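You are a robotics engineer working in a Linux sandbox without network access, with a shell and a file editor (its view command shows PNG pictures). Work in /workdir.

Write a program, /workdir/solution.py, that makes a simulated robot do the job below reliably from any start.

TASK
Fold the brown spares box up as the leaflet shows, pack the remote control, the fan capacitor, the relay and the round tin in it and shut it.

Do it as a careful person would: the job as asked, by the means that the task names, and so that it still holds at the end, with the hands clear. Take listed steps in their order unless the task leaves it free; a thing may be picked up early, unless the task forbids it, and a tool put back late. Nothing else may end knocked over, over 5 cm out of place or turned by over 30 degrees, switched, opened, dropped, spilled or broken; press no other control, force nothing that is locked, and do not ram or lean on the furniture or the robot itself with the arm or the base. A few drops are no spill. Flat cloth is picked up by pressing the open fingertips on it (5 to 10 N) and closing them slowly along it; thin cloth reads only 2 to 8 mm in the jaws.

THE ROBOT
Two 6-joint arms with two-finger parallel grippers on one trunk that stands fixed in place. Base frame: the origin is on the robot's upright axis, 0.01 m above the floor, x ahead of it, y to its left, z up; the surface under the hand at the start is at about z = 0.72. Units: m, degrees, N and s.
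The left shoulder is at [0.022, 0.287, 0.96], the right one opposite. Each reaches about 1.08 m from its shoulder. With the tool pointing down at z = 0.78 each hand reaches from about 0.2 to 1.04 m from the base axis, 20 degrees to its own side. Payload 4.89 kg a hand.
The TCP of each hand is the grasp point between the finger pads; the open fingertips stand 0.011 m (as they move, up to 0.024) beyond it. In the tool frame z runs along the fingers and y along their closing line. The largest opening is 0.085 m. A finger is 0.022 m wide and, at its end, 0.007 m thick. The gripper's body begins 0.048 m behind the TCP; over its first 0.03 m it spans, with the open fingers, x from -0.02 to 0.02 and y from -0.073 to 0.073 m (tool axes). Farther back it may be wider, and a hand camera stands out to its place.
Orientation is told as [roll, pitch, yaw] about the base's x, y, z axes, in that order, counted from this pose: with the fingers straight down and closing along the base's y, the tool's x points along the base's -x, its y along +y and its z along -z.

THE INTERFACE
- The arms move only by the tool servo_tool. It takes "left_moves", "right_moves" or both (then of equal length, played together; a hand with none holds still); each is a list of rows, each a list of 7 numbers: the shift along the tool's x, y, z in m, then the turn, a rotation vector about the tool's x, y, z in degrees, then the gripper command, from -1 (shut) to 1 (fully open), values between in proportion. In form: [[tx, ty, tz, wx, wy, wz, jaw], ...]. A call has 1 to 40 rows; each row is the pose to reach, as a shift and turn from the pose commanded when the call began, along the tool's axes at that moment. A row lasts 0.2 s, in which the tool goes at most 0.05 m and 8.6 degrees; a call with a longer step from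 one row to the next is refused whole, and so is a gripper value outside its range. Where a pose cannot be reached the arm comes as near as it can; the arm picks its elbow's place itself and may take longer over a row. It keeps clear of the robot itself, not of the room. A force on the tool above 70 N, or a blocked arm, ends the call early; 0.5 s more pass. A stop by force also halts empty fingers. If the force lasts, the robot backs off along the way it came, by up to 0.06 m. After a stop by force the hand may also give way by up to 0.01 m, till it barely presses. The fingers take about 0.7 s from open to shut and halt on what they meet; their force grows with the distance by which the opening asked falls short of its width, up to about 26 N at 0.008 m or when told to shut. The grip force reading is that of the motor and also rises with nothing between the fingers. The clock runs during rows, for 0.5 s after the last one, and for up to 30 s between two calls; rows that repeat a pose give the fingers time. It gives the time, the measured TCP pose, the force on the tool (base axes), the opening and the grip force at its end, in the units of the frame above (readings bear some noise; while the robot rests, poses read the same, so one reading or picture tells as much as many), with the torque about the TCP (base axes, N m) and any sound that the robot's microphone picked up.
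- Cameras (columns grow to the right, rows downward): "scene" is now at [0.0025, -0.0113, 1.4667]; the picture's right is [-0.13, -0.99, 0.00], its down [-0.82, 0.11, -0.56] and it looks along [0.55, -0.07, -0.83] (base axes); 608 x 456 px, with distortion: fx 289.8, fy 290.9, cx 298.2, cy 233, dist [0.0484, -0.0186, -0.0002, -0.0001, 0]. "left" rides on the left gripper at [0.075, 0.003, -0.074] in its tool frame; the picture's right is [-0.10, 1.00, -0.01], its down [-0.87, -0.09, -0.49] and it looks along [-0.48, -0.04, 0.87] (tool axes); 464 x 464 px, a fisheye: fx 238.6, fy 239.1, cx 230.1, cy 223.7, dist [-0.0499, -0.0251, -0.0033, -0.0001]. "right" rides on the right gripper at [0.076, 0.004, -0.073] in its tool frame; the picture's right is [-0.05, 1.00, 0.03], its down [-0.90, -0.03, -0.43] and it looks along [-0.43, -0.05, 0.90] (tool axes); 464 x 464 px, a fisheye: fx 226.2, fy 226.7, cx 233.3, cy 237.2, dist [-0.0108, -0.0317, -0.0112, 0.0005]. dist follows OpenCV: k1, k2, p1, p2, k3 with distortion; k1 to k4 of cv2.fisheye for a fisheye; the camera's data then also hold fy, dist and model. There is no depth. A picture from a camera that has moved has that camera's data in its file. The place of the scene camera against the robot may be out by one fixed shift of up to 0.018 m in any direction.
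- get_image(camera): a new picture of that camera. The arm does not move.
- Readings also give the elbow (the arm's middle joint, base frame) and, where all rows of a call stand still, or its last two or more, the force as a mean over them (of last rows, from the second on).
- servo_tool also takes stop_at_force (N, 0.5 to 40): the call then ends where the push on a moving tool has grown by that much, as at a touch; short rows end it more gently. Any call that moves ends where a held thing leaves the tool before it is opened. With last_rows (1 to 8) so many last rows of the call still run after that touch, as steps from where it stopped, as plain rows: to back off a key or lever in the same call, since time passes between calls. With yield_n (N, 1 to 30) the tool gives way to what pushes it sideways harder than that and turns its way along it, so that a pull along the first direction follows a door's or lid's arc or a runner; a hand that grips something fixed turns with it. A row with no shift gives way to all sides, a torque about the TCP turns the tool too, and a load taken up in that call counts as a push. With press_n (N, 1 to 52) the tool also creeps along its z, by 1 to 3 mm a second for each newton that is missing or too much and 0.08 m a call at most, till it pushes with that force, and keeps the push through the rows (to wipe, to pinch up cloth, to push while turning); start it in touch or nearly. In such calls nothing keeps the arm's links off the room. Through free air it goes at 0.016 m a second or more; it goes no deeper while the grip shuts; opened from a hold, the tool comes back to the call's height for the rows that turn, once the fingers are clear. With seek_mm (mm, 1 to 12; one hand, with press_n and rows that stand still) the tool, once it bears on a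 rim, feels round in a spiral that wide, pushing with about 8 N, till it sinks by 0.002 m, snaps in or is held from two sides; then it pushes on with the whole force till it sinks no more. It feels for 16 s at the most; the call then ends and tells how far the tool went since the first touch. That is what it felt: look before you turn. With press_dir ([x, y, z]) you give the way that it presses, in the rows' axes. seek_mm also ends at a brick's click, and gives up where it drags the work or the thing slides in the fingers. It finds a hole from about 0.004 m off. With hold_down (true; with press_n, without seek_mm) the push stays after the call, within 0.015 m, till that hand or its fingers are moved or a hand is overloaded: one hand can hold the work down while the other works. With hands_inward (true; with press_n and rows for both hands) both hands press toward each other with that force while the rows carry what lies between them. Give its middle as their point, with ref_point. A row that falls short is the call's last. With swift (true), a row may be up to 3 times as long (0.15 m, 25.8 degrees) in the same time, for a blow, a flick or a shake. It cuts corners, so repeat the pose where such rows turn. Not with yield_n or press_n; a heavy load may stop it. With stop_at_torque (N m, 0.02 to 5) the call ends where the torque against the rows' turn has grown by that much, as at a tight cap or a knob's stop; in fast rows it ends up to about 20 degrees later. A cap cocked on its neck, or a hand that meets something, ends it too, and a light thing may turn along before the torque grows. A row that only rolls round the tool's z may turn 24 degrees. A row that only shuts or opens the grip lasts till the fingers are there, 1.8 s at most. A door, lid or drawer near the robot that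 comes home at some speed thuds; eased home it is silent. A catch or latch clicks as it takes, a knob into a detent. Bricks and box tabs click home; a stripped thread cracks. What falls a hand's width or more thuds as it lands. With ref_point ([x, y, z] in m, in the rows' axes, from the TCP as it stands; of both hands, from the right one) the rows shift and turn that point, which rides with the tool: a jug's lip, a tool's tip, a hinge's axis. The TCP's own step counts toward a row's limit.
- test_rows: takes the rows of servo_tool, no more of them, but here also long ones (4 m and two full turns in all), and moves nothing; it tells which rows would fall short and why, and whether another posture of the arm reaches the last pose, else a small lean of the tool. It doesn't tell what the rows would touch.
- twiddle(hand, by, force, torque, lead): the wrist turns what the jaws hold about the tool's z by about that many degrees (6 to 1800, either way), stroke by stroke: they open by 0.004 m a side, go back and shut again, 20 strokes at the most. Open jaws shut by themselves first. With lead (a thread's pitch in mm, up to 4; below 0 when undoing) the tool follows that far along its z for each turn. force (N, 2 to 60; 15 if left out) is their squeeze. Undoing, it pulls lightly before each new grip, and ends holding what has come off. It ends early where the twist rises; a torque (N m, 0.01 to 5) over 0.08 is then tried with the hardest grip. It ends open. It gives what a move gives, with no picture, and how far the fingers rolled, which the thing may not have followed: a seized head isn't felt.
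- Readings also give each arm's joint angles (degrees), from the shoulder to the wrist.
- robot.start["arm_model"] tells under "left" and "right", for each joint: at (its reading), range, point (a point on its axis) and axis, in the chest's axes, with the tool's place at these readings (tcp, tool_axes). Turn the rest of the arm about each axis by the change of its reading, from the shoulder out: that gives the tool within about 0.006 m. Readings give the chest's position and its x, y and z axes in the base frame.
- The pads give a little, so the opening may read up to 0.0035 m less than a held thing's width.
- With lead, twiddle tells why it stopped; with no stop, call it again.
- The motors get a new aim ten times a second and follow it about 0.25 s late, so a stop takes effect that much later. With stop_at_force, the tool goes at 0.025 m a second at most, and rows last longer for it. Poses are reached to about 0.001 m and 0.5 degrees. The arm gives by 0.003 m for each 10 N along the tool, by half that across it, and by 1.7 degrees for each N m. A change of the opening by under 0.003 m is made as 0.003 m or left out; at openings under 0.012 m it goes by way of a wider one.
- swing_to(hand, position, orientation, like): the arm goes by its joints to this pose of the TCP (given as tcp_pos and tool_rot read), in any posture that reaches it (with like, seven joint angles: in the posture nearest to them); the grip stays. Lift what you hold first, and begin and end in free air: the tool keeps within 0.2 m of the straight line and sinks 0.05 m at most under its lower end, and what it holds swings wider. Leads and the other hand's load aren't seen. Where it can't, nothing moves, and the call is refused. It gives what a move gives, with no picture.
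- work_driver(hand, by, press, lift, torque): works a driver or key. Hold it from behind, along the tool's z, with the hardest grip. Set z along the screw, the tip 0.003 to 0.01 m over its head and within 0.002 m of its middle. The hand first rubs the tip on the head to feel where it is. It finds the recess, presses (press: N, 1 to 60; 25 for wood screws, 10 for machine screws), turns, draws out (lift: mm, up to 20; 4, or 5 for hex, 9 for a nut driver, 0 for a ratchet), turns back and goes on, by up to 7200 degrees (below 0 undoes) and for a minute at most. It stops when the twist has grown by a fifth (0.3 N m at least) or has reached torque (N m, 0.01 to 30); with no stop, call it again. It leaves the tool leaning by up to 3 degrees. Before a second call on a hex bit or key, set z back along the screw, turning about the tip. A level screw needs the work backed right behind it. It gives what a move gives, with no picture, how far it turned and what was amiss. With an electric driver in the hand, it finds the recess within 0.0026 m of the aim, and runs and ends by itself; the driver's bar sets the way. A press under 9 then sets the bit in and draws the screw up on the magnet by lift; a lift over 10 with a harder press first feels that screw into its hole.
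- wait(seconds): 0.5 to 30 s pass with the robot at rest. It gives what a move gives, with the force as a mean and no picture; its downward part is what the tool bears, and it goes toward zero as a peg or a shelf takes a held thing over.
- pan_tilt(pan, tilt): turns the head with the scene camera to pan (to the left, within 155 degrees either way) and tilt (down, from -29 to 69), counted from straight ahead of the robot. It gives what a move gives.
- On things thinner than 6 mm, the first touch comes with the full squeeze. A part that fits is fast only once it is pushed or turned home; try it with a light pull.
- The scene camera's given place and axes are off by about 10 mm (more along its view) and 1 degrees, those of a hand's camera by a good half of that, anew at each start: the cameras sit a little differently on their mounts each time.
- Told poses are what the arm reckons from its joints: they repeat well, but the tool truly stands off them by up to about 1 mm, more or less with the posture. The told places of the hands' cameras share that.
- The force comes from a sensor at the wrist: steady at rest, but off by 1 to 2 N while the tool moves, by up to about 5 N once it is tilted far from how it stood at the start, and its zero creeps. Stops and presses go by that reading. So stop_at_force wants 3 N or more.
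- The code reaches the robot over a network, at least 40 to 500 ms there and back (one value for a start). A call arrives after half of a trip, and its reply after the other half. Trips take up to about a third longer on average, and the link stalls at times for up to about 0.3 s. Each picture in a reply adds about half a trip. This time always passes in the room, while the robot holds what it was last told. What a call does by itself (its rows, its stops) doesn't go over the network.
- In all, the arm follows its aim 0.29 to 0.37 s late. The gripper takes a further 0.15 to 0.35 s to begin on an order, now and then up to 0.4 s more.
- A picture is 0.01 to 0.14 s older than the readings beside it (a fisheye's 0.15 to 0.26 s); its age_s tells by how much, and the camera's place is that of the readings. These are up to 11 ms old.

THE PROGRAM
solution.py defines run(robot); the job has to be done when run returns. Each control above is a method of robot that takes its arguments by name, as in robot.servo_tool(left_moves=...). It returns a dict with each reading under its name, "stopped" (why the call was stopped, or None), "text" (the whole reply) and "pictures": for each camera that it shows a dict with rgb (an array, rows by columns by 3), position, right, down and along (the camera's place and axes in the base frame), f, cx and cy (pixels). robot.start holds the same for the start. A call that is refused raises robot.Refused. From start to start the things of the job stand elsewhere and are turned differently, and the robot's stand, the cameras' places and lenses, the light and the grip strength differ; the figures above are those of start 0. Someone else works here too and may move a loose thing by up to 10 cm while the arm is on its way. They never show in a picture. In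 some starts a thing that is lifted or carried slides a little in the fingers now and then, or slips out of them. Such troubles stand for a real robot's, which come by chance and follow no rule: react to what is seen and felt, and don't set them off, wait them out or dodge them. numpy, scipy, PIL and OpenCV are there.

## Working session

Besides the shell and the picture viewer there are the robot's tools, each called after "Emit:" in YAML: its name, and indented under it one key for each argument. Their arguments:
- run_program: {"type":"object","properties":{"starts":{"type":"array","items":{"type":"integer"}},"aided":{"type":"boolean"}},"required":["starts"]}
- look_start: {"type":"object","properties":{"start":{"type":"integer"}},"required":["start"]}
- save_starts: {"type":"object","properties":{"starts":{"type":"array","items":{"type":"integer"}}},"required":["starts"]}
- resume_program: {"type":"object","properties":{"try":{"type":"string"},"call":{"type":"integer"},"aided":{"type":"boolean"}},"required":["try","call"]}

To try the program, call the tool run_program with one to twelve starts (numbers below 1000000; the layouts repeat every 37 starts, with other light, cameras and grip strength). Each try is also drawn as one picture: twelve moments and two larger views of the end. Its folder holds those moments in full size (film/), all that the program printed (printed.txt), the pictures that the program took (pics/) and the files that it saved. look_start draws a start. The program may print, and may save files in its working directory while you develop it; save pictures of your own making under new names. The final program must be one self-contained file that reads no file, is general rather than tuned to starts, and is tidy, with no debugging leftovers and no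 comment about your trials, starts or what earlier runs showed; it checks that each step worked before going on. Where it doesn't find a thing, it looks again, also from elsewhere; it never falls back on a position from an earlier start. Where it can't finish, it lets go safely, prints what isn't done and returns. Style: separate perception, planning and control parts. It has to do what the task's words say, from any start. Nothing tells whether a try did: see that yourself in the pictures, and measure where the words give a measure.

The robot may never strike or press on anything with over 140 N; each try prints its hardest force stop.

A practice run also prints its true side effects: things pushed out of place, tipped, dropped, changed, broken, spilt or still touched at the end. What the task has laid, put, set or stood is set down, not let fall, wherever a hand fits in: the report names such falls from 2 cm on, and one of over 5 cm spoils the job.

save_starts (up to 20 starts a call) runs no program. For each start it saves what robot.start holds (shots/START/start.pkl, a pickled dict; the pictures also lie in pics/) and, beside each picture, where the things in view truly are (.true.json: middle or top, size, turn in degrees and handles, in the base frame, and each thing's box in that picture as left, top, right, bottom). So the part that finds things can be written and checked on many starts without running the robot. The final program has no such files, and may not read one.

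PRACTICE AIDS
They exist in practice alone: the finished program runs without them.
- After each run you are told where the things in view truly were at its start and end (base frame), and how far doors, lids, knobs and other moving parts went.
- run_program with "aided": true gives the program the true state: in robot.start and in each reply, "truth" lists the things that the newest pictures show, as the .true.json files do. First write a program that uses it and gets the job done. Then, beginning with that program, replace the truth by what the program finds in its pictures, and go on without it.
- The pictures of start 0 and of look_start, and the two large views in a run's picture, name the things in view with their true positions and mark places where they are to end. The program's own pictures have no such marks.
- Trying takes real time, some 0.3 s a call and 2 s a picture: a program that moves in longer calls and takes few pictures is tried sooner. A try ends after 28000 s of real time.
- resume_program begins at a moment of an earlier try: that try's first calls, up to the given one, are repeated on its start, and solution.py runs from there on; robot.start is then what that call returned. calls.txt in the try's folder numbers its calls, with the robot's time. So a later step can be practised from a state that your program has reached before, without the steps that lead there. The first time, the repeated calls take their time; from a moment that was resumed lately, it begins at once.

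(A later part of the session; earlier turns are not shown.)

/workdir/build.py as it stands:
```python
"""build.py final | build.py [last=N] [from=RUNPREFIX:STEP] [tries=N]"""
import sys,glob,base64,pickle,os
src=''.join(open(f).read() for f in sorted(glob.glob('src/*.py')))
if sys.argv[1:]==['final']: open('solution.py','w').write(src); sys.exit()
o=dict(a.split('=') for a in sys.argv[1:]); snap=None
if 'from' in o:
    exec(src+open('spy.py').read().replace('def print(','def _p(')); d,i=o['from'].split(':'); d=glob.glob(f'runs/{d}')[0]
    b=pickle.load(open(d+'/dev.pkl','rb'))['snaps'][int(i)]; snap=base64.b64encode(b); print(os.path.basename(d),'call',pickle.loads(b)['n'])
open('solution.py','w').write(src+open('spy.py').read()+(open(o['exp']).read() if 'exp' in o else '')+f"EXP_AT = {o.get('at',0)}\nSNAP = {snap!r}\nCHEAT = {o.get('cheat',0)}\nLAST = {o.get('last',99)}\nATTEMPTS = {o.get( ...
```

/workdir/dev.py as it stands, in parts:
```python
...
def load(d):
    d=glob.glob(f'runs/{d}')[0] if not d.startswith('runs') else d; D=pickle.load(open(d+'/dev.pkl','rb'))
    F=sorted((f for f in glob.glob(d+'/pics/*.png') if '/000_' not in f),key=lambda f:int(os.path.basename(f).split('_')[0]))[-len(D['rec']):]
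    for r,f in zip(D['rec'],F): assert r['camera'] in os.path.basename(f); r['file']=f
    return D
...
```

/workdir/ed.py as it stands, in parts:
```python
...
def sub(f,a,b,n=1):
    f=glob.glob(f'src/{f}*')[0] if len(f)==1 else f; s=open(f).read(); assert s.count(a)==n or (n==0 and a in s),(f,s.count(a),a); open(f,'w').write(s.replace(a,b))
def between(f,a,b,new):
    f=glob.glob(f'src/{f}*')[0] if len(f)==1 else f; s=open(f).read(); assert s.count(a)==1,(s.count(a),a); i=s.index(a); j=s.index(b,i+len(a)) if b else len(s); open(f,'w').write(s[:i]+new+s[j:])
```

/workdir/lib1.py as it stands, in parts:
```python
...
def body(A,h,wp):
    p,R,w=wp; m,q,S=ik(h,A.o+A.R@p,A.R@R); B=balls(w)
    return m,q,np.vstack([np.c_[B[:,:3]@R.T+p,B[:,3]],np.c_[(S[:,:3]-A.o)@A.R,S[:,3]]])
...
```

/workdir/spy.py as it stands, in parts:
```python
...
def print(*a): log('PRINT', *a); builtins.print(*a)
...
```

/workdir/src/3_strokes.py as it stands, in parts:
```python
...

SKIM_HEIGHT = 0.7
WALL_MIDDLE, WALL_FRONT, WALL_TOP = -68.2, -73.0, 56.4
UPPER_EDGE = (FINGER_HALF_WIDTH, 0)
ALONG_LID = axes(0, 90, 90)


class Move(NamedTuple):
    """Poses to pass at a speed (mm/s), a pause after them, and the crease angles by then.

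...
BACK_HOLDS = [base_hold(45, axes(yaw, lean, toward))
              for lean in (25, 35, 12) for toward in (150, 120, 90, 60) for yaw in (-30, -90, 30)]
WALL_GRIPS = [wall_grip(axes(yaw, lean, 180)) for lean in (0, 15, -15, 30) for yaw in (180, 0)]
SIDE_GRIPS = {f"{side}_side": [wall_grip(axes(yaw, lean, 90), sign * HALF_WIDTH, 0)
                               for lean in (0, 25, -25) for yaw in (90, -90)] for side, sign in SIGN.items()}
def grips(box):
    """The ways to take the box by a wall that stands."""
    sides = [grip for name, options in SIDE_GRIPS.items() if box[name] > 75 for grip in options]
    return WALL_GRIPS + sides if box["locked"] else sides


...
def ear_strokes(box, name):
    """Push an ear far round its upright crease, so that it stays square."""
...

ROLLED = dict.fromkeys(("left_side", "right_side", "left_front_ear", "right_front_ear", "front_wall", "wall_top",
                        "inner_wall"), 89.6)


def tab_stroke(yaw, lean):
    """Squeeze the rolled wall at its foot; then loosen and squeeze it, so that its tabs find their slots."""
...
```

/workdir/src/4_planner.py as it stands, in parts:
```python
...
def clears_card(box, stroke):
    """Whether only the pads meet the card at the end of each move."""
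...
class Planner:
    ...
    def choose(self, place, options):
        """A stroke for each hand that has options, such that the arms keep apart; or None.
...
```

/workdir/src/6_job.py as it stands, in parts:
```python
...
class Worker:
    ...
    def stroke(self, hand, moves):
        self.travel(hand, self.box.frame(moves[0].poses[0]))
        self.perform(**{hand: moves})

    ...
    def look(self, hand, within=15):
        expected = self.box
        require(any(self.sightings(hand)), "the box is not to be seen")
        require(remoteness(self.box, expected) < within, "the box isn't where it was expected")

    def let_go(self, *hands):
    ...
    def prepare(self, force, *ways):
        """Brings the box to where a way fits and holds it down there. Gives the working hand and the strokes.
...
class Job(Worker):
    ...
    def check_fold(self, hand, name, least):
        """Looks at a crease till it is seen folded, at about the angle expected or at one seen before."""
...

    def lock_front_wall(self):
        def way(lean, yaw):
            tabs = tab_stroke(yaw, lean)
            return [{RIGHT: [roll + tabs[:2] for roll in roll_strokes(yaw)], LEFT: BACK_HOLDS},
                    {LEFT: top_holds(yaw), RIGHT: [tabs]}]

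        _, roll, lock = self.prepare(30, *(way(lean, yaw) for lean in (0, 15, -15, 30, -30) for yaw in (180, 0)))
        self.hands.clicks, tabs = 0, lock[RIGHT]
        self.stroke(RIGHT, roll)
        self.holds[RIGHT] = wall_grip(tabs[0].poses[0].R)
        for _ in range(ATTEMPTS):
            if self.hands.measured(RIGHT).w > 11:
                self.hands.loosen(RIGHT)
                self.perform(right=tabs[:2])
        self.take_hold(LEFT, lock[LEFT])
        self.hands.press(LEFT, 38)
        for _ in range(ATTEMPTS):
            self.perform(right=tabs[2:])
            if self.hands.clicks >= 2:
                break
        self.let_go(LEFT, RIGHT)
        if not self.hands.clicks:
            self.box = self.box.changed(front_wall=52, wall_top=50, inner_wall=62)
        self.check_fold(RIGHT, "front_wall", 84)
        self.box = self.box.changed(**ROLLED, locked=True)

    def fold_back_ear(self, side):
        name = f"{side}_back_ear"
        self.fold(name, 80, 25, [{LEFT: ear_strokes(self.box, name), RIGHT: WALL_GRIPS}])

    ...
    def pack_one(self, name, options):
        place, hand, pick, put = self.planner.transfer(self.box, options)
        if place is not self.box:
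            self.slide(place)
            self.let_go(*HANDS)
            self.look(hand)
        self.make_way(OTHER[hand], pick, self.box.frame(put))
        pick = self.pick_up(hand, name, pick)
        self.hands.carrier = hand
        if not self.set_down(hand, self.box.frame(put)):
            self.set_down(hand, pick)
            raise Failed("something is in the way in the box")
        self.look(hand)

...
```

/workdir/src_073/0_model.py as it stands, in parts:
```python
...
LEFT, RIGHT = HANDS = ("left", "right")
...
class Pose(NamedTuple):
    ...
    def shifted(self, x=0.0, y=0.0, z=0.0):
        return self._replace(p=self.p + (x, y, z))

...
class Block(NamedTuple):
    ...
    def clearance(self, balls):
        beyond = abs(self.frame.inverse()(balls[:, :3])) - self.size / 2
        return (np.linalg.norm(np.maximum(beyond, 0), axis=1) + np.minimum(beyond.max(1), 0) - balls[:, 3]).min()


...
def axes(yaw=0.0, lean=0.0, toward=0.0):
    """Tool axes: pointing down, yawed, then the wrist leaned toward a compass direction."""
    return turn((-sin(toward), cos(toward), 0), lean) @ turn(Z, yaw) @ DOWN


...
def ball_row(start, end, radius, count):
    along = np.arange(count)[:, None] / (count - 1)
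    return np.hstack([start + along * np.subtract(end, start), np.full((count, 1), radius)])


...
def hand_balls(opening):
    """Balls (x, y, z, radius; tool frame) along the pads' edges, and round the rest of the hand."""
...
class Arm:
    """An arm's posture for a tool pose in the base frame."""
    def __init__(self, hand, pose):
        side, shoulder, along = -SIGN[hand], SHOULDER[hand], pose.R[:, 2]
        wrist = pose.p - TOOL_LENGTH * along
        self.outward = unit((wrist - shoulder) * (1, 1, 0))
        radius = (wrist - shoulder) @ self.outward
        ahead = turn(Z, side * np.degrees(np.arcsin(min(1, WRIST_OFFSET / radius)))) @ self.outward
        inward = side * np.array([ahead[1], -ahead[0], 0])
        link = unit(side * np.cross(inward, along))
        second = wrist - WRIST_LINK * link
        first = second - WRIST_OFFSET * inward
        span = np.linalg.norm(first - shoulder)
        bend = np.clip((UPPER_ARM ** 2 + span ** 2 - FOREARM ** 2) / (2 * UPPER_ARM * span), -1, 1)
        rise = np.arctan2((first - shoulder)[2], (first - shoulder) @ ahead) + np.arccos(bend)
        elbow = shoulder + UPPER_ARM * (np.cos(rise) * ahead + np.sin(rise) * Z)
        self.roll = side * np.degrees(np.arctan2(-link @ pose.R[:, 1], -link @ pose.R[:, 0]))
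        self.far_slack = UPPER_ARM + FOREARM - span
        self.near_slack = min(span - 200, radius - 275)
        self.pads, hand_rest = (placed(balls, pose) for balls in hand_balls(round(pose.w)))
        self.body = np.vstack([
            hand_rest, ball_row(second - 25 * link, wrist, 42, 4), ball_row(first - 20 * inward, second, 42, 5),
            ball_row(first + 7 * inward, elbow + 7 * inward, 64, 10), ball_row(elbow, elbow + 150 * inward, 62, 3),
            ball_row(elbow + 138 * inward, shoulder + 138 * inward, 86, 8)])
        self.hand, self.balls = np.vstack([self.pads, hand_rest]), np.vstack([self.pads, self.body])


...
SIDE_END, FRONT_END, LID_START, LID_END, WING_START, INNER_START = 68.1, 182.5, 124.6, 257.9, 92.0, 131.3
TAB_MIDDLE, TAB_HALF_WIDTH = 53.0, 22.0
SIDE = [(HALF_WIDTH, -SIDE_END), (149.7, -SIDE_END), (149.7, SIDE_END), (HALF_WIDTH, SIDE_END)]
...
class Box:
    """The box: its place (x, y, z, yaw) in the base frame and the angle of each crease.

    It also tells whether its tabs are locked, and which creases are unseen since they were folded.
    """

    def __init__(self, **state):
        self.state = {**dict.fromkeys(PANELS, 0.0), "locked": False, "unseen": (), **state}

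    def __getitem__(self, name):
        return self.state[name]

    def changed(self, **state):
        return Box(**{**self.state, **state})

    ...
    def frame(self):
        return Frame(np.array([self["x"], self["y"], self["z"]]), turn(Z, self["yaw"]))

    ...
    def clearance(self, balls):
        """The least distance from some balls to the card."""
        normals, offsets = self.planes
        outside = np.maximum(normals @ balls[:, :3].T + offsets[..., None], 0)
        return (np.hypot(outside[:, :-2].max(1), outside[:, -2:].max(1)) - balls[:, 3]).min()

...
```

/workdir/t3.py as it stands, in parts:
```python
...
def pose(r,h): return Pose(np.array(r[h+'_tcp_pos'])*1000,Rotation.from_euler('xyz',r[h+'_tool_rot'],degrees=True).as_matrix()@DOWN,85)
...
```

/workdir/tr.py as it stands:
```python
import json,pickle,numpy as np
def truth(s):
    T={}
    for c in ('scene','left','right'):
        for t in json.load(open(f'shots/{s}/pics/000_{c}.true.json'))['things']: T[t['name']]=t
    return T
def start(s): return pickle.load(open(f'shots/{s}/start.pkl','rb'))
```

View /workdir/runs/074_start166/film/02_90s.png

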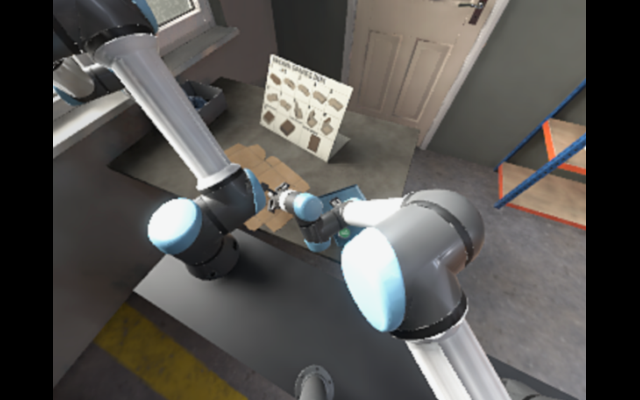

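```bash
cd /workdir && cat dev.py | head -40; cat > t1.py <<'E'
from dev import *
D=load('074_start166'); r=D['rec'][9]; pose=r['poses']['right']; a=Arm('right',pose)
sn=pickle.loads(D['snaps'][2]); pl=sn['job']['planner']
print(pose.p, pose.R[:,2], pl.table, pl.tray.frame.o, pl.tray.size)
n=len(hand_balls(0)[1])
for b in a.body[n:]: print(b, 'table',round(b[2]-b[3]-pl.table,1),'tray',round(pl.loaded_tray[0].clearance(b[None]),1),'leaf',round(pl.obstacles[0].clearance(b[None]),1))
for k,t in r['T'].items():
    if 'brown' not in k: print(k,np.array(t['centre'])*1000,t.get('size'))
E
python3 t1.py
```

```text
import os; os.environ["OMP_NUM_THREADS"]=os.environ["OPENBLAS_NUM_THREADS"]="1"
import os,time,lib0,sys,glob,pickle
from tr import *
exec(''.join(open(f).read() for f in sorted(glob.glob('src/*.py'))))
np.set_printoptions(precision=2,suppress=True,linewidth=200)
def rpose(r,h): return Pose(np.array(r[h+'_tcp_pos'])*1000,Rotation.from_euler('xyz',r[h+'_tool_rot'],degrees=True).as_matrix()@DOWN,min(85,r[h+'_grip_width']*1000))
def rballs(r):
    return np.vstack([np.vstack([a.pads,a.body]) for a in [Arm(h,rpose(r,h)) for h in HANDS]])
def tbox(s):
    o,R=lib0.boxpose({'truth':list(truth(s).values())}); return Box(x=o[0],y=o[1],z=o[2],yaw=np.degrees(np.arctan2(R[1,0],R[0,0])))
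def montage(ims,cols,scale=1,out='v/a.png'):
    h=max(i.shape[0] for i in ims); w=max(i.shape[1] for i in ims)
    ims=[cv2.copyMakeBorder(i,0,h-i.shape[0],0,w-i.shape[1],0) for i in ims]; ims+=[ims[0]*0]*(-len(ims)%cols)
    cv2.imwrite(out,cv2.resize(np.vstack([np.hstack(ims[i:i+cols]) for i in range(0,len(ims),cols)]),None,fx=scale,fy=scale,interpolation=cv2.INTER_AREA))
def bgr(v): return np.ascontiguousarray(np.asarray(v.picture['rgb'])[...,::-1])
def draw(box,v,snap=3,scale=2):
    im=cv2.resize(bgr(v),None,fx=scale,fy=scale); c=Contour(box,v); P=lambda q:tuple(np.int32(((q+.5)*scale-.5).round()))
    for q,a in zip(c.pixels,c.against_room): cv2.circle(im,P(q),2,(0,0,255) if a else (255,0,0),-1)
    c.snap(snap)
    for q,e in zip(c.pixels,c.errors(box)): cv2.circle(im,P(q),2,(0,255,0) if abs(e)<1.2 else (0,255,255),-1)
    im[cv2.resize(v.clear,None,fx=scale,fy=scale)<.9]//=2
    return im
exec(open('spy.py').read().replace('def print(','def _p(').replace('def run(','def _run('))
def load(d):
    d=glob.glob(f'runs/{d}')[0] if not d.startswith('runs') else d; D=pickle.load(open(d+'/dev.pkl','rb'))
    F=sorted((f for f in glob.glob(d+'/pics/*.png') if '/000_' not in f),key=lambda f:int(os.path.basename(f).split('_')[0]))[-len(D['rec']):]
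    for r,f in zip(D['rec'],F): assert r['camera'] in os.path.basename(f); r['file']=f
    return D
def mkview(r,mount=None):
    return View({**r['picture'],'rgb':cv2.imread(r['file'])[...,::-1]},np.vstack([Arm(h,p).balls for h,p in r['poses'].items()]),r['mount'] if mount is None else mount)
[349.5 407.5 756.5] [ 0.3  0.7 -0.6] 732.7669224888413 [418.6 112.3 738.8] [237.9 197.2  12. ]
[245.3 160.6 805.3  42. ] table 30.6 tray 32.7 leaf 350.3
[258.3 182.7 838.2  42. ] table 63.4 tray 58.8 leaf 339.5
[271.3 204.9 871.   42. ] table 96.3 tray 88.2 leaf 333.0
[284.2 227.  903.9  42. ] table 129.1 tray 119.1 leaf 331.1
[385.9  96.  825.   42. ] table 50.3 tray 22.3 leaf 268.5
[352.7 115.4 825.   42. ] table 50.3 tray 22.3 leaf 282.0
[319.5 134.9 825.   42. ] table 50.3 tray 22.3 leaf 299.3
[286.3 154.4 825.   42. ] table 50.3 tray 26.9 leaf 319.9
[253.1 173.9 825.   42. ] table 50.3 tray 47.8 leaf 343.3
[362.6 109.6 825.   64. ] table 28.3 tray 0.3 leaf 255.5
[349.9  87.9 860.6  64. ] table 63.8 tray 35.8 leaf 289.4
[337.1  66.1 896.1  64. ] table 99.3 tray 71.3 leaf 323.5
[324.3  44.3 931.6  64. ] table 134.8 tray 106.8 leaf 357.7
[311.6  22.6 967.1  64. ] table 170.3 tray 142.8 leaf 391.8
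[ 298.8    0.8 1002.6   64. ] table 205.8 tray 181.1 leaf 426.0
[ 286.   -21.  1038.1   64. ] table 241.3 tray 220.7 leaf 460.2
[ 273.2  -42.7 1073.6   64. ] table 276.8 tray 261.3 leaf 494.3
[ 260.5  -64.5 1109.1   64. ] table 312.3 tray 302.6 leaf 528.5
[ 247.7  -86.3 1144.6   64. ] table 347.8 tray 344.2 leaf 562.7
[ 253.7  -89.8 1144.6   62. ] table 349.8 tray 345.8 leaf 562.2
[ 189.1  -51.8 1144.6   62. ] table 349.8 tray 350.6 leaf 591.3
[ 124.4  -13.9 1144.6   62. ] table 349.8 tray 357.5 leaf 625.6
[ 134.7  -20.  1144.6   86. ] table 325.8 tray 331.8 leaf 595.8
[ 107.   -67.1 1118.2   86. ] table 299.4 tray 332.3 leaf 629.4
[  79.4 -114.3 1091.8   86. ] table 273.1 tray 341.6 leaf 665.1
[  51.7 -161.5 1065.5   86. ] table 246.7 tray 359.1 leaf 702.5
[  24.  -208.7 1039.1   86. ] table 220.3 tray 383.6 leaf 741.5
[  -3.7 -255.8 1012.7   86. ] table 194.0 tray 414.1 leaf 781.8
[ -31.3 -303.   986.4   86. ] table 167.6 tray 449.5 leaf 823.5
[ -59.  -350.2  960.    86. ] table 141.2 tray 489.1 leaf 867.3
remote control [437.  73. 744.] [0.038, 0.115, 0.017]
fan capacitor [436. 168. 746.] [0.049, 0.044, 0.019]
relay [380. 129. 747.] [0.036, 0.039, 0.022]
round tin [329.  95. 745.] [0.044, 0.044, 0.019]
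blue picking tray [418. 115. 738.] [0.185, 0.223, 0.013]
blue shirt [ 576. 1044.  779.] None
washing basket [ 598. 1054.  777.] [0.303, 0.225, 0.09]
```

```bash
cd /workdir && ./L 074_start166 4 4 | cut -c1-150 | grep -v '^  [0-9]* [LR]([^)]*)\(w[0-9.]*\)\? *$' | head -40; cat > t1.py <<'E'
from dev import *
D=load('074_start166'); sn=pickle.loads(D['snaps'][4]); pl=sn['job']['planner']
n=len(hand_balls(0)[1]); names=['hand']*n+['w2']*4+['w1']*5+[f'fore{i}' for i in range(10)]+['elb']*3+[f'up{i}' for i in range(8)]
for k,r in enumerate(D['rec']):
    if r['step']!=4 or r.get('unknown'): continue
    box=r['belief']; L=Arm('left',r['poses']['left'])
    ch=pl.choose(box,{RIGHT:[s for s in ear_strokes(box,'left_front_ear') if clears_card(box,s)],LEFT:[s for s in BACK_HOLDS if clears_card(box,s)]})
    if not ch: print(k,None); continue
    for rise in (0,15,30,50):
        a=Arm('right',box.frame(ch[RIGHT][0].poses[0]).shifted(z=rise)); d=cdist(a.body[:,:3],L.body[:,:3])-a.body[:,3:]-L.body[:,3]
        o=np.dstack(np.unravel_index(np.argsort(d.ravel()),d.shape))[0]; seen={}
        for i,j in o[:200]: seen.setdefault((names[i]+(str(i) if i<n else ''),names[j]+(str(j) if j<n else '')),round(d[i,j]))
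        print(k,rise,ch[RIGHT][0].poses[0].tip,list(seen.items())[:6])
print(n)
E
python3 t1.py
```

```text
STEP 4 fold in the left front ear call=151 t=363/533
  152 L(-1.0 45.1 6.9)F(-0.3 -0.2 2.7) press_n=2 
  160 L(96.3 -1.7 7.8)w2.9 RS=90 
  161 L(96.2 -1.2 7.9)w2.9 moved(17.3 7.7 44.9) 
  162 L(96.3 -1.4 8.6)w30.0 RS=87 
  168 L(-0.9 43.1 5.5)F(-1.3 -0.7 5.9) press_n=12.0 
  169 L(-0.9 43.1 4.6)F(-2.8 -3.7 29.1) press_n=30 
 LOOK15 err(-0.3 -0.6 0.9 0.2) 
  175 R(-111.6 -95.1 73.8) !! right hand out of reach, approached as far as the arm can: row 13 (row 13: the arm would meet the other arm; short by 0.
PRINT fold in the left front ear: a pose was out of reach
  179 L(-1.0 43.1 6.1)F(-1.1 -0.1 2.9) press_n=2 
  187 L(96.3 -0.1 8.7)w2.9 RS=90 
  188 L(96.1 0.3 8.8)w2.9 moved(-9.5 -18.4 0.0) 
  189 L(96.1 0.3 9.5)w30.0 RS=87 
  195 L(-0.9 44.5 4.9)F(-2.3 -0.3 5.0) press_n=12.0 
  196 L(-0.6 44.4 3.9)F(-4.7 -2.8 28.0) press_n=30 
 LOOK16 err(-0.2 -0.5 0.9 -0.0) RBE=-10/-12
  202 R(-125.5 -93.0 66.1) !! right hand out of reach, approached as far as the arm can: row 10 (row 10: the arm would meet the other arm; short by 0.
PRINT fold in the left front ear: a pose was out of reach
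  206 L(-0.4 44.2 5.0)F(-2.0 -0.7 2.9) press_n=2 
  214 L(96.3 -0.3 7.7)w3.2 RS=90 
  215 L(96.7 -0.5 7.7)w2.9 moved(-1.1 -0.2 15.3) 
  216 L(96.7 -0.5 8.4)w30.0 RS=87 
  222 L(-1.0 44.0 3.6)F(-2.5 -0.3 7.3) press_n=12.0 
  223 L(-1.3 43.9 2.8)F(-5.6 -2.5 30.0) press_n=30 
 LOOK17 err(-0.2 -0.5 0.9 0.0) RBE=-10/-12
  232 R(-67.1 -41.1 18.8) LS=82 LFE=146 
  233 seconds=4 
  234 R(-67.7 -97.3 18.4) LFE=85 
 LOOK18 err(0.6 0.3 0.9 0.4) RFE=87/85 LFE:85.4
 END True err(0.6 0.3 0.9 0.4) RFE=87/85
15 0 [-137.3  -90.    12.4] [(('hand50', 'up7'), 13), (('hand49', 'up7'), 13), (('hand51', 'up7'), 18), (('hand48', 'up7'), 19), (('hand54', 'up7'), 22), (('hand56', 'up7'), 26)]
15 15 [-137.3  -90.    12.4] [(('hand49', 'up7'), 8), (('hand50', 'up7'), 11), (('hand48', 'up7'), 11), (('hand54', 'up7'), 13), (('hand56', 'up7'), 18), (('hand51', 'up7'), 19)]
15 30 [-137.3  -90.    12.4] [(('hand49', 'up7'), 5), (('hand48', 'up7'), 5), (('hand54', 'up7'), 5), (('hand50', 'up7'), 10), (('hand56', 'up7'), 11), (('hand47', 'up7'), 12)]
15 50 [-137.3  -90.    12.4] [(('hand54', 'up7'), -2), (('hand48', 'up7'), -1), (('hand47', 'up7'), 2), (('hand49', 'up7'), 3), (('hand56', 'up7'), 5), (('hand43', 'up7'), 9)]
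16 0 [-137.1  -90.1   12.6] [(('hand49', 'up7'), 18), (('hand50', 'up7'), 18), (('hand54', 'up7'), 21), (('hand48', 'up7'), 23), (('hand51', 'up7'), 24), (('hand56', 'up7'), 27)]
16 15 [-137.1  -90.1   12.6] [(('hand54', 'up7'), 13), (('hand49', 'up7'), 13), (('hand48', 'up7'), 16), (('hand50', 'up7'), 16), (('hand56', 'up7'), 19), (('hand47', 'up7'), 24)]
16 30 [-137.1  -90.1   12.6] [(('hand54', 'up7'), 5), (('hand48', 'up7'), 10), (('hand49', 'up7'), 10), (('hand56', 'up7'), 13), (('hand47', 'up7'), 15), (('hand50', 'up7'), 16)]
16 50 [-137.1  -90.1   12.6] [(('hand54', 'up7'), -3), (('hand48', 'up7'), 4), (('hand47', 'up7'), 6), (('hand56', 'up7'), 7), (('hand49', 'up7'), 8), (('hand43', 'up7'), 11)]
17 0 [-137.3  -90.1   12.3] [(('hand54', 'up7'), 33), (('hand55', 'up7'), 45), (('hand56', 'up7'), 54), (('hand54', 'up6'), 68), (('hand48', 'up7'), 69), (('hand49', 'up7'), 70)]
17 15 [-137.3  -90.1   12.3] [(('hand54', 'up7'), 25), (('hand55', 'up7'), 38), (('hand56', 'up7'), 47), (('hand54', 'up6'), 56), (('hand48', 'up7'), 64), (('hand47', 'up7'), 66)]
17 30 [-137.3  -90.1   12.3] [(('hand54', 'up7'), 18), (('hand55', 'up7'), 31), (('hand56', 'up7'), 42), (('hand54', 'up6'), 45), (('hand55', 'up6'), 55), (('hand47', 'up7'), 59)]
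17 50 [-137.3  -90.1   12.3] [(('hand54', 'up7'), 11), (('hand55', 'up7'), 25), (('hand54', 'up6'), 31), (('hand56', 'up7'), 37), (('hand55', 'up6'), 42), (('hand47', 'up7'), 52)]
60
```

```bash
cd /workdir && python3 - <<'E'
from ed import *
sub('0','''            ball_row(elbow + 138 * inward, shoulder + 138 * inward, 86, 8)])''','''            ball_row(elbow + 138 * inward, shoulder + 138 * inward, 86, 8),
            (*first + 7 * inward, 74), (*shoulder + 138 * inward, 96)])''')
sub('0','''    It also tells whether its tabs are locked, and which creases are unseen since they were folded.''','''    It also tells whether it is locked and has items in it, and which creases are unseen since they were folded.''')
sub('0','''"locked": False, "unseen": ()''','''"locked": False, "loaded": False, "unseen": ()''')
sub('3','''    """The ways to take the box by a wall that stands."""
    sides = [grip for name, options in SIDE_GRIPS.items() if box[name] > 75 for grip in options]
    return WALL_GRIPS + sides if box["locked"] else sides
''','''    """The ways to take the box by a wall that stands, above any items in it."""
    sides = [grip for name, options in SIDE_GRIPS.items() if box[name] > 75 for grip in options]
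    if box["loaded"]:
        return [[Move([move.poses[0].shifted(z=OVER_ITEMS)]) for move in grip] for grip in WALL_GRIPS + sides]
    return WALL_GRIPS + sides if box["locked"] else sides
''')
sub('3','''SKIM_HEIGHT = 0.7
''','''SKIM_HEIGHT, OVER_ITEMS = 0.7, 25.0
''')
sub('6','''        self.hands.carrier = hand
        if not''','''        self.hands.carrier, self.box = hand, self.box.changed(loaded=True)
        if not''')
between('6','''        self.hands.clicks, tabs = 0, lock[RIGHT]''','''        self.stroke(RIGHT, roll)''','''        tabs = lock[RIGHT]
''')
between('6','''            if self.hands.clicks >= 2:''','''    def fold_back_ear''','''            if self.hands.clicks >= TABS:
                break
        self.let_go(LEFT, RIGHT)
        if self.hands.clicks < TABS:
            self.box = self.box if self.hands.clicks else self.box.changed(**UNROLLED)
            self.check_fold(RIGHT, "front_wall", 72)
        self.box = self.box.changed(**ROLLED, locked=True)
        self.look(RIGHT)

''')
sub('6','''        _, roll, lock = self.prepare(30, *(way''','''        if self.box["locked"]:
            return self.look(RIGHT)
        _, roll, lock = self.prepare(30, *(way''')
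sub('6','''    def lock_front_wall(self):
''','''    def lock_front_wall(self):
        """Each tab clicks as it goes home; where a click is missed, a look tells whether the wall stays."""
''')
sub('0','''TAB_MIDDLE, TAB_HALF_WIDTH = 53.0, 22.0''','''TABS, TAB_MIDDLE, TAB_HALF_WIDTH = 2, 53.0, 22.0''')
sub('3','''

ROLLED = dict.fromkeys(("left_side", "right_side", "left_front_ear", "right_front_ear", "front_wall", "wall_top",
                        "inner_wall"), 89.6)
''','')
sub('3','''ALONG_LID = axes(0, 90, 90)
''','''ALONG_LID = axes(0, 90, 90)
ROLLED = dict.fromkeys(("left_side", "right_side", "left_front_ear", "right_front_ear", "front_wall", "wall_top",
                        "inner_wall"), 89.6)
UNROLLED = dict(front_wall=52, wall_top=50, inner_wall=62)
''')
E
grep -n -A32 'def lock_front_wall' src/6_job.py; cat mock.py | head -70
```

```text
262:    def lock_front_wall(self):
263-        """Each tab clicks as it goes home; where a click is missed, a look tells whether the wall stays."""
264-        def way(lean, yaw):
265-            tabs = tab_stroke(yaw, lean)
266-            return [{RIGHT: [roll + tabs[:2] for roll in roll_strokes(yaw)], LEFT: BACK_HOLDS},
267-                    {LEFT: top_holds(yaw), RIGHT: [tabs]}]
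268-
269-        if self.box["locked"]:
270-            return self.look(RIGHT)
271-        _, roll, lock = self.prepare(30, *(way(lean, yaw) for lean in (0, 15, -15, 30, -30) for yaw in (180, 0)))
272-        tabs = lock[RIGHT]
273-        self.stroke(RIGHT, roll)
274-        self.holds[RIGHT] = wall_grip(tabs[0].poses[0].R)
275-        for _ in range(ATTEMPTS):
276-            if self.hands.measured(RIGHT).w > 11:
277-                self.hands.loosen(RIGHT)
278-                self.perform(right=tabs[:2])
279-        self.take_hold(LEFT, lock[LEFT])
280-        self.hands.press(LEFT, 38)
281-        for _ in range(ATTEMPTS):
282-            self.perform(right=tabs[2:])
283-            if self.hands.clicks >= TABS:
284-                break
285-        self.let_go(LEFT, RIGHT)
286-        if self.hands.clicks < TABS:
287-            self.box = self.box if self.hands.clicks else self.box.changed(**UNROLLED)
288-            self.check_fold(RIGHT, "front_wall", 72)
289-        self.box = self.box.changed(**ROLLED, locked=True)
290-        self.look(RIGHT)
291-
292-    def fold_back_ear(self, side):
293-        name = f"{side}_back_ear"
294-        self.fold(name, 80, 25, [{LEFT: ear_strokes(self.box, name), RIGHT: WALL_GRIPS}])
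"""Kinematic dry run of the whole job on a layout."""
from dev import *
import dev,builtins
SC=pickle.load(open('scenes.pkl','rb'))
class Mock:
    class Refused(Exception): pass
    def __init__(s,n):
        r=start(n); s.P={h:rpose(r,h) for h in HANDS}; s.t=s.least=s.calls=0; s.worst={}; s.job=None; s.start=s.reply()
    def reply(s):
        r=dict(stopped=None,text='heard: click')
        for h,p in s.P.items(): r.update({h+'_tcp_pos':p.p/1000,h+'_tool_rot':Rotation.from_matrix(p.R@DOWN).as_euler('xyz',degrees=True),h+'_grip_width':p.w/1000,h+'_ft_force':[0,0,0]})
        return r
    def note(s,k,v): s.worst[k]=min(s.worst.get(k,999),v)
    def servo_tool(s,left_moves=None,right_moves=None,**kw):
        M={h:m for h,m in zip(HANDS,(left_moves,right_moves)) if m}; P0=dict(s.P); n=len(list(M.values())[0]); assert 0<n<=40
        for i in range(n):
            for h,m in M.items():
                r=np.array(m[i]); q=Pose(P0[h].p+P0[h].R@r[:3]*1000,P0[h].R@turn(r[3:6],1),max(s.least,(r[6]+1)*42.5))
                assert np.linalg.norm(q.p-s.P[h].p)<50 and np.linalg.norm(turn_between(q.R,s.P[h].R))<8.6
                s.P[h]=q
            A={h:Arm(h,s.P[h]) for h in HANDS}; s.note('gap',gap(A[LEFT].balls,A[RIGHT].balls))
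            for h in M:
                a=A[h]; s.note('far',a.far_slack); s.note('near',a.near_slack); s.note('roll',176-abs(a.roll))
                for k,b in zip(('leaf','bin'),s.job.planner.obstacles): s.note(k,b.clearance(a.balls)+6)
        if 'press_n' in kw:
            for h in M:
                if s.P[h].tip[2]-s.job.box['z']<30: s.P[h]=s.P[h].shifted(z=s.job.box['z']+3.5-Arm(h,s.P[h]).pads[:,2].min())
        s.t+=n*.2+.8; s.calls+=1; return s.reply()
    def wait(s,seconds): s.t+=seconds; return s.reply()
def why(pl,box,hand,stroke):
    W={}; b=box
    def note(k,v): W[k]=min(W.get(k,999),v)
    for i,mv in enumerate(stroke):
        b=b.changed(**mv.folds); p=b.frame(mv.poses[-1]); note(f'card{i}',b.clearance(placed(hand_balls(max(4,round(p.w)))[1],p))+2)
        for p in mv.poses:
            a=Arm(hand,box.frame(p)); note('far',a.far_slack-8); note('near',a.near_slack-15); note('roll',170-abs(a.roll)); note('tab',(a.body[:,2]-a.body[:,3]).min()-pl.table-2)
            for k,o in zip(('leaf','bin','tray'),pl.obstacles+pl.loaded_tray): note(k,o.clearance(a.balls))
    return ','.join(f'{k}{v:.0f}' for k,v in W.items() if v<0) or 'ok'
def explain(self,box,ways,stage=Planner.stage):
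    ways=[[{h:list(S) for h,S in d.items()} for d in w] for w in ways]
    try: return stage(self,box,ways)
    except Failed:
        if os.environ.get('WHY'):
            for d in sum(ways,[]):
                for h,S in d.items(): print('  ',h,' | '.join(why(self,box,h,s) for s in S[:int(os.environ['WHY'])]))
        raise
Planner.stage=explain
def mock_items(n,job,m):
    T=truth(n)
    dev.find_items=lambda v,*a:[(2,k,Block(Frame(np.array(T[k]['centre'])*1000,turn(Z,T[k]['yaw'])),np.array(T[k]['size'])*1000-Y*ITEMS[k].pins)) for k in ITEMS]
    dev.confirm_item=lambda v,k,item:item
    pu=job.pick_up
    def pick_up(h,k,p):
        m.ev.append(f'{h[0]}:{k.split()[-1][:3]}:{job.next_grasps()[1]:.0f}'); m.least=p.w-10
        try: return pu(h,k,p)
        finally: m.least=0
    job.pick_up=pick_up
def dry(n,verbose=False):
    m=Mock(n); job=m.job=Job(m); b=tbox(n); sc=SC[n%37]
    dev.find_leaflet=lambda *a:Block(Frame(*sc[0]),sc[1]); dev.find_tray=lambda *a:Block(Frame(*sc[2]),sc[3])
    dev.find_blank=lambda *a:(1,b); dev.fit=lambda box,views,*a,**k:(box,[1]*len(views)); dev.search_box=dev.locate=lambda box,*a:box
    class V: fisheye=True
    rng=np.random.default_rng(n+1000*int(os.environ.get('SEED',0)))
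    if 'SEED' in os.environ:
        N=lambda s:np.r_[rng.normal(0,s,2),0]; sc=[(sc[0][0]+N(8),sc[0][1]),sc[1],(sc[2][0]+N(5),sc[2][1]),sc[3]]
        dev.locate=lambda box,v,loose,unknown:box.changed(x=box['x']+rng.normal(0,1.5),y=box['y']+rng.normal(0,1.5),yaw=box['yaw']+rng.normal(0,.6),**{k:box[k]+rng.uniform(-3,3) for k in unknown})
    job.hands.view=lambda *a:V
    ev=m.ev=[]; sl=job.slide; vf=job.view_from
    def slide(p,*a): q=b.frame.inverse()(p.frame.o); ev.append(f"slide({q[0]:.0f},{q[1]:.0f},{p['yaw']-b['yaw']:.0f})"); sl(p,*a)
    def view_from(*a,**k):
```

```bash
cd /workdir && tail -22 mock.py; (timeout 1500 python3 mock.py > mock.out 2>&1; echo done >> mock.out) & sleep 570; cut -c1-250 /workdir/mock.out
```

```text
    def slide(p,*a): q=b.frame.inverse()(p.frame.o); ev.append(f"slide({q[0]:.0f},{q[1]:.0f},{p['yaw']-b['yaw']:.0f})"); sl(p,*a)
    def view_from(*a,**k):
        v=vf(*a,**k)
        if v is None: ev.append('noview')
        return v
    job.slide=slide; job.view_from=view_from; out=f'{n}:'; t0=time.time()
    if 'mock_items' in globals(): mock_items(n,job,m)
    for i,(label,step) in enumerate(job.steps()):
        m.worst={}; ev.clear(); fail=False; t=time.time()
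        for k in range(3):
            try: step(); fail=False; job.planner.awkward.clear(); break
            except Failed as e: ev.append(('FAIL ' if k==2 else 'retry ')+str(e)[4:]); fail=True; job.recover(e)
        ev+=[f'{k}{v:.0f}' for k,v in m.worst.items() if v<-1]
        if time.time()-t>8: ev.append(f'{time.time()-t:.0f}s')
        if ev: out+=f" [{i} {' '.join(ev)}]"
        if fail: break
    print(out,f'T={m.t:.0f} calls={m.calls} cpu={time.time()-t0:.0f}',flush=True); return job
if __name__=='__main__':
    from multiprocessing import Pool
    L=list(map(int,sys.argv[1:])) or list(range(37))
    def f(n): dry(n)
    with Pool(2) as p: p.map(f,L,1)
0: [10 slide(0,0,45)] [11 slide(0,0,30)] [13 r:con:6] [14 r:cap:6] [15 r:rel:6] [16 r:tin:6] T=884 calls=380 cpu=30
1: [2 slide(20,0,0)] [5 slide(0,0,-15)] [10 slide(0,0,0)] [13 l:con:6] [14 l:cap:6] [15 l:rel:6] [16 l:tin:6] [17 slide(0,0,15)] T=961 calls=424 cpu=30
3: [10 slide(0,0,60)] [13 r:con:6] [14 r:cap:6] [15 r:rel:5] [16 r:tin:6] T=855 calls=365 cpu=28
2: [10 slide(0,0,45)] [13 r:con:6] [14 r:cap:6] [15 r:rel:6] [16 l:tin:6] T=859 calls=370 cpu=29
4: [1 slide(-20,0,0)] [3 slide(-20,0,-15)] [10 slide(-20,-20,30)] [12 slide(-20,-20,15)] [13 l:con:6] [14 l:cap:6] [15 l:rel:6] [16 l:tin:6] [17 slide(-40,-20,15)] T=998 calls=432 cpu=30
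5: [10 slide(0,0,60)] [13 r:con:6] [14 r:cap:6] [15 r:rel:4] [16 l:tin:6] T=850 calls=365 cpu=29
6: [10 slide(0,0,45)] [13 r:con:6] [14 r:cap:6] [15 r:rel:6] [16 l:tin:6] [17 slide(0,0,30)] T=879 calls=378 cpu=27
7: [3 slide(0,0,-15)] [4 slide(0,0,15)] [5 slide(-0,-60,30)] [6 gap-4] [7 slide(20,-40,30)] [13 l:con:6] [14 l:cap:5] [15 l:rel:6] [16 l:tin:6] [17 slide(20,-40,15)] T=989 calls=432 cpu=33
8: [5 slide(0,0,-15)] [7 slide(0,0,15)] [10 slide(0,0,60)] [13 r:con:6] [14 r:cap:6] [15 r:rel:6] [16 r:tin:6] T=860 calls=371 cpu=38
9: [5 slide(0,0,15)] [10 slide(0,0,60)] [11 slide(0,0,45)] [13 l:con:6] [14 l:cap:6] [15 r:rel:6] [16 l:tin:6] T=922 calls=403 cpu=50
10: [10 slide(0,0,45)] [13 r:con:6] [14 r:cap:6] [15 r:rel:6] [16 r:tin:6] T=847 calls=361 cpu=33
11: [2 slide(0,0,-30)] [4 slide(0,0,-15) gap-3] [5 slide(0,0,0)] [6 slide(0,0,15)] [8 slide(20,0,15)] [10 slide(20,-20,15)] [11 slide(20,0,15) slide(20,20,15)] [12 slide(0,0,15)] [13 l:con:6] [14 l:cap:6] [15 l:rel:6] [16 l:tin:6] T=1149 calls=516 cp
12: [1 slide(-20,0,0)] [10 slide(-20,-20,30)] [13 r:con:6] [14 r:cap:6] [15 r:rel:6] [16 r:tin:6] [17 slide(-20,-20,15)] T=890 calls=393 cpu=42
13: [10 slide(0,0,60)] [13 l:con:6] [14 l:cap:6] [15 r:rel:6] [16 l:tin:6] [17 slide(0,0,45)] T=930 calls=403 cpu=41
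14: [7 slide(0,0,15)] [10 slide(0,0,60)] [13 l:con:6] [14 l:cap:6] [15 r:rel:6] [16 l:tin:6] [17 slide(0,0,45)] T=919 calls=402 cpu=46
16: [7 slide(0,0,15)] [10 slide(0,0,75)] [13 r:con:6] [14 r:cap:6] [15 r:rel:6] [16 r:tin:6] T=854 calls=366 cpu=36
15: [10 slide(0,0,60)] [13 l:con:6] [14 r:rel:6 r:cap:6] [16 l:tin:6] [17 slide(0,0,30)] T=918 calls=391 cpu=50
17: [10 slide(0,0,45)] [13 r:con:6] [14 r:cap:6] [15 r:rel:6] [16 r:tin:6] [17 slide(0,0,30)] T=864 calls=371 cpu=38
19: [11 slide(0,0,-15)] [13 r:con:6] [14 r:cap:6] [15 r:rel:6] [16 r:tin:6] [17 slide(0,0,15)] T=837 calls=367 cpu=36
18: [2 slide(-0,20,-30) 18s] [3 slide(-0,20,-15)] [4 slide(20,20,30) gap-2 15s] [5 slide(20,20,15)] [10 slide(0,0,0)] [12 slide(0,0,30)] [13 slide(0,0,15) l:con:6] [14 slide(20,-20,15) r:cap:6] [15 slide(20,-20,60) r:rel:6] [16 l:tin:6] [17 slide(20,
21: [10 slide(0,0,45)] [13 r:con:6] [14 r:cap:6] [15 r:rel:6] [16 r:tin:6] T=857 calls=365 cpu=33
20: [10 slide(0,-20,0)] [13 l:con:6] [14 l:cap:6] [15 l:rel:4] [16 l:tin:6] [17 slide(0,-20,15)] T=929 calls=399 cpu=43
22: [4 slide(0,0,15)] [5 slide(0,0,30) slide(0,0,15)] [6 slide(0,-20,15)] [10 slide(0,-40,15)] [13 l:con:6] [14 l:cap:6] [15 slide(0,-20,15) l:rel:6] [16 l:tin:6] T=1047 calls=463 cpu=38
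23: [10 slide(0,0,45)] [13 r:con:6] [14 r:cap:6] [15 r:rel:6] [16 r:tin:6] T=843 calls=363 cpu=35
24: [10 slide(0,0,60)] [13 l:con:6] [14 l:cap:6] [15 r:rel:6] [16 l:tin:6] [17 slide(-0,-20,45)] T=912 calls=388 cpu=42
25: [5 slide(0,0,-30)] [7 slide(0,0,0)] [10 slide(0,0,45)] [13 r:con:6] [14 r:cap:6] [15 r:rel:6] [16 r:tin:6] T=880 calls=385 cpu=37
26: [13 r:con:6] [14 r:cap:6] [15 r:rel:6] [16 r:tin:6] [17 slide(0,0,15)] T=845 calls=359 cpu=35
27: [3 slide(0,0,-15)] [5 slide(0,0,0)] [10 slide(0,-20,15)] [13 r:con:6] [14 r:cap:6] [15 r:rel:6] [16 l:tin:6] T=882 calls=384 cpu=38
```

```bash
cd /workdir; for i in $(seq 50); do grep -q '^done' mock.out && break; pgrep -f mock.py >/dev/null || break; sleep 8; done; tail -n +29 mock.out | cut -c1-250; grep -c . mock.out; grep -n 'FAIL\|retry\|Trace' mock.out | cut -c1-400; grep '^18:' mock.out
```

```text
28: [10 slide(0,0,60)] [13 l:con:6] [14 l:cap:6] [15 r:rel:6] [16 l:tin:6] [17 slide(0,0,30)] T=919 calls=392 cpu=36
29: [5 slide(-20,0,-15)] [7 slide(-20,-20,0)] [10 slide(-20,-20,60)] [13 r:con:6] [14 r:cap:6] [15 r:rel:6] [16 r:tin:6] T=880 calls=384 cpu=35
30: [10 slide(0,0,60)] [11 slide(0,0,45)] [13 l:con:6] [14 l:cap:6] [15 r:rel:5] [16 l:tin:6] T=904 calls=391 cpu=35
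31: [5 slide(0,0,-15)] [10 slide(0,0,45)] [13 r:con:4] [14 r:rel:6 r:cap:6] [16 r:tin:6] T=863 calls=371 cpu=52
32: [3 slide(0,0,-15)] [10 slide(0,-20,15)] [13 r:con:6] [14 r:cap:6] [15 r:rel:6] [16 r:tin:6] T=859 calls=374 cpu=34
33: [5 slide(0,0,30)] [10 slide(0,0,0)] [13 l:con:6] [14 l:cap:6] [15 l:rel:6] [16 l:tin:6] [17 slide(0,0,15)] T=918 calls=402 cpu=45
34: [10 slide(0,0,45)] [13 r:con:6] [14 l:cap:6] [15 l:rel:6] [16 l:tin:6] [17 slide(0,0,30)] T=883 calls=381 cpu=35
35: [5 slide(0,0,15)] [10 slide(0,0,45)] [11 slide(0,0,30)] [13 r:con:6] [14 r:rel:6 r:cap:6] [16 r:tin:6] T=898 calls=389 cpu=37
36: [10 slide(0,0,45)] [11 slide(0,0,30)] [13 l:con:6] [14 l:cap:6] [15 r:rel:6] [16 l:tin:6] T=922 calls=406 cpu=49
done
38
18: [2 slide(-0,20,-30) 18s] [3 slide(-0,20,-15)] [4 slide(20,20,30) gap-2 15s] [5 slide(20,20,15)] [10 slide(0,0,0)] [12 slide(0,0,30)] [13 slide(0,0,15) l:con:6] [14 slide(20,-20,15) r:cap:6] [15 slide(20,-20,60) r:rel:6] [16 l:tin:6] [17 slide(20,-20,30)] T=1159 calls=512 cpu=72
```

```bash
cd /workdir && python3 build.py && tail -5 solution.py
```

```text
EXP_AT = 0
SNAP = None
CHEAT = 0
LAST = 99
ATTEMPTS = ATTEMPTS
```

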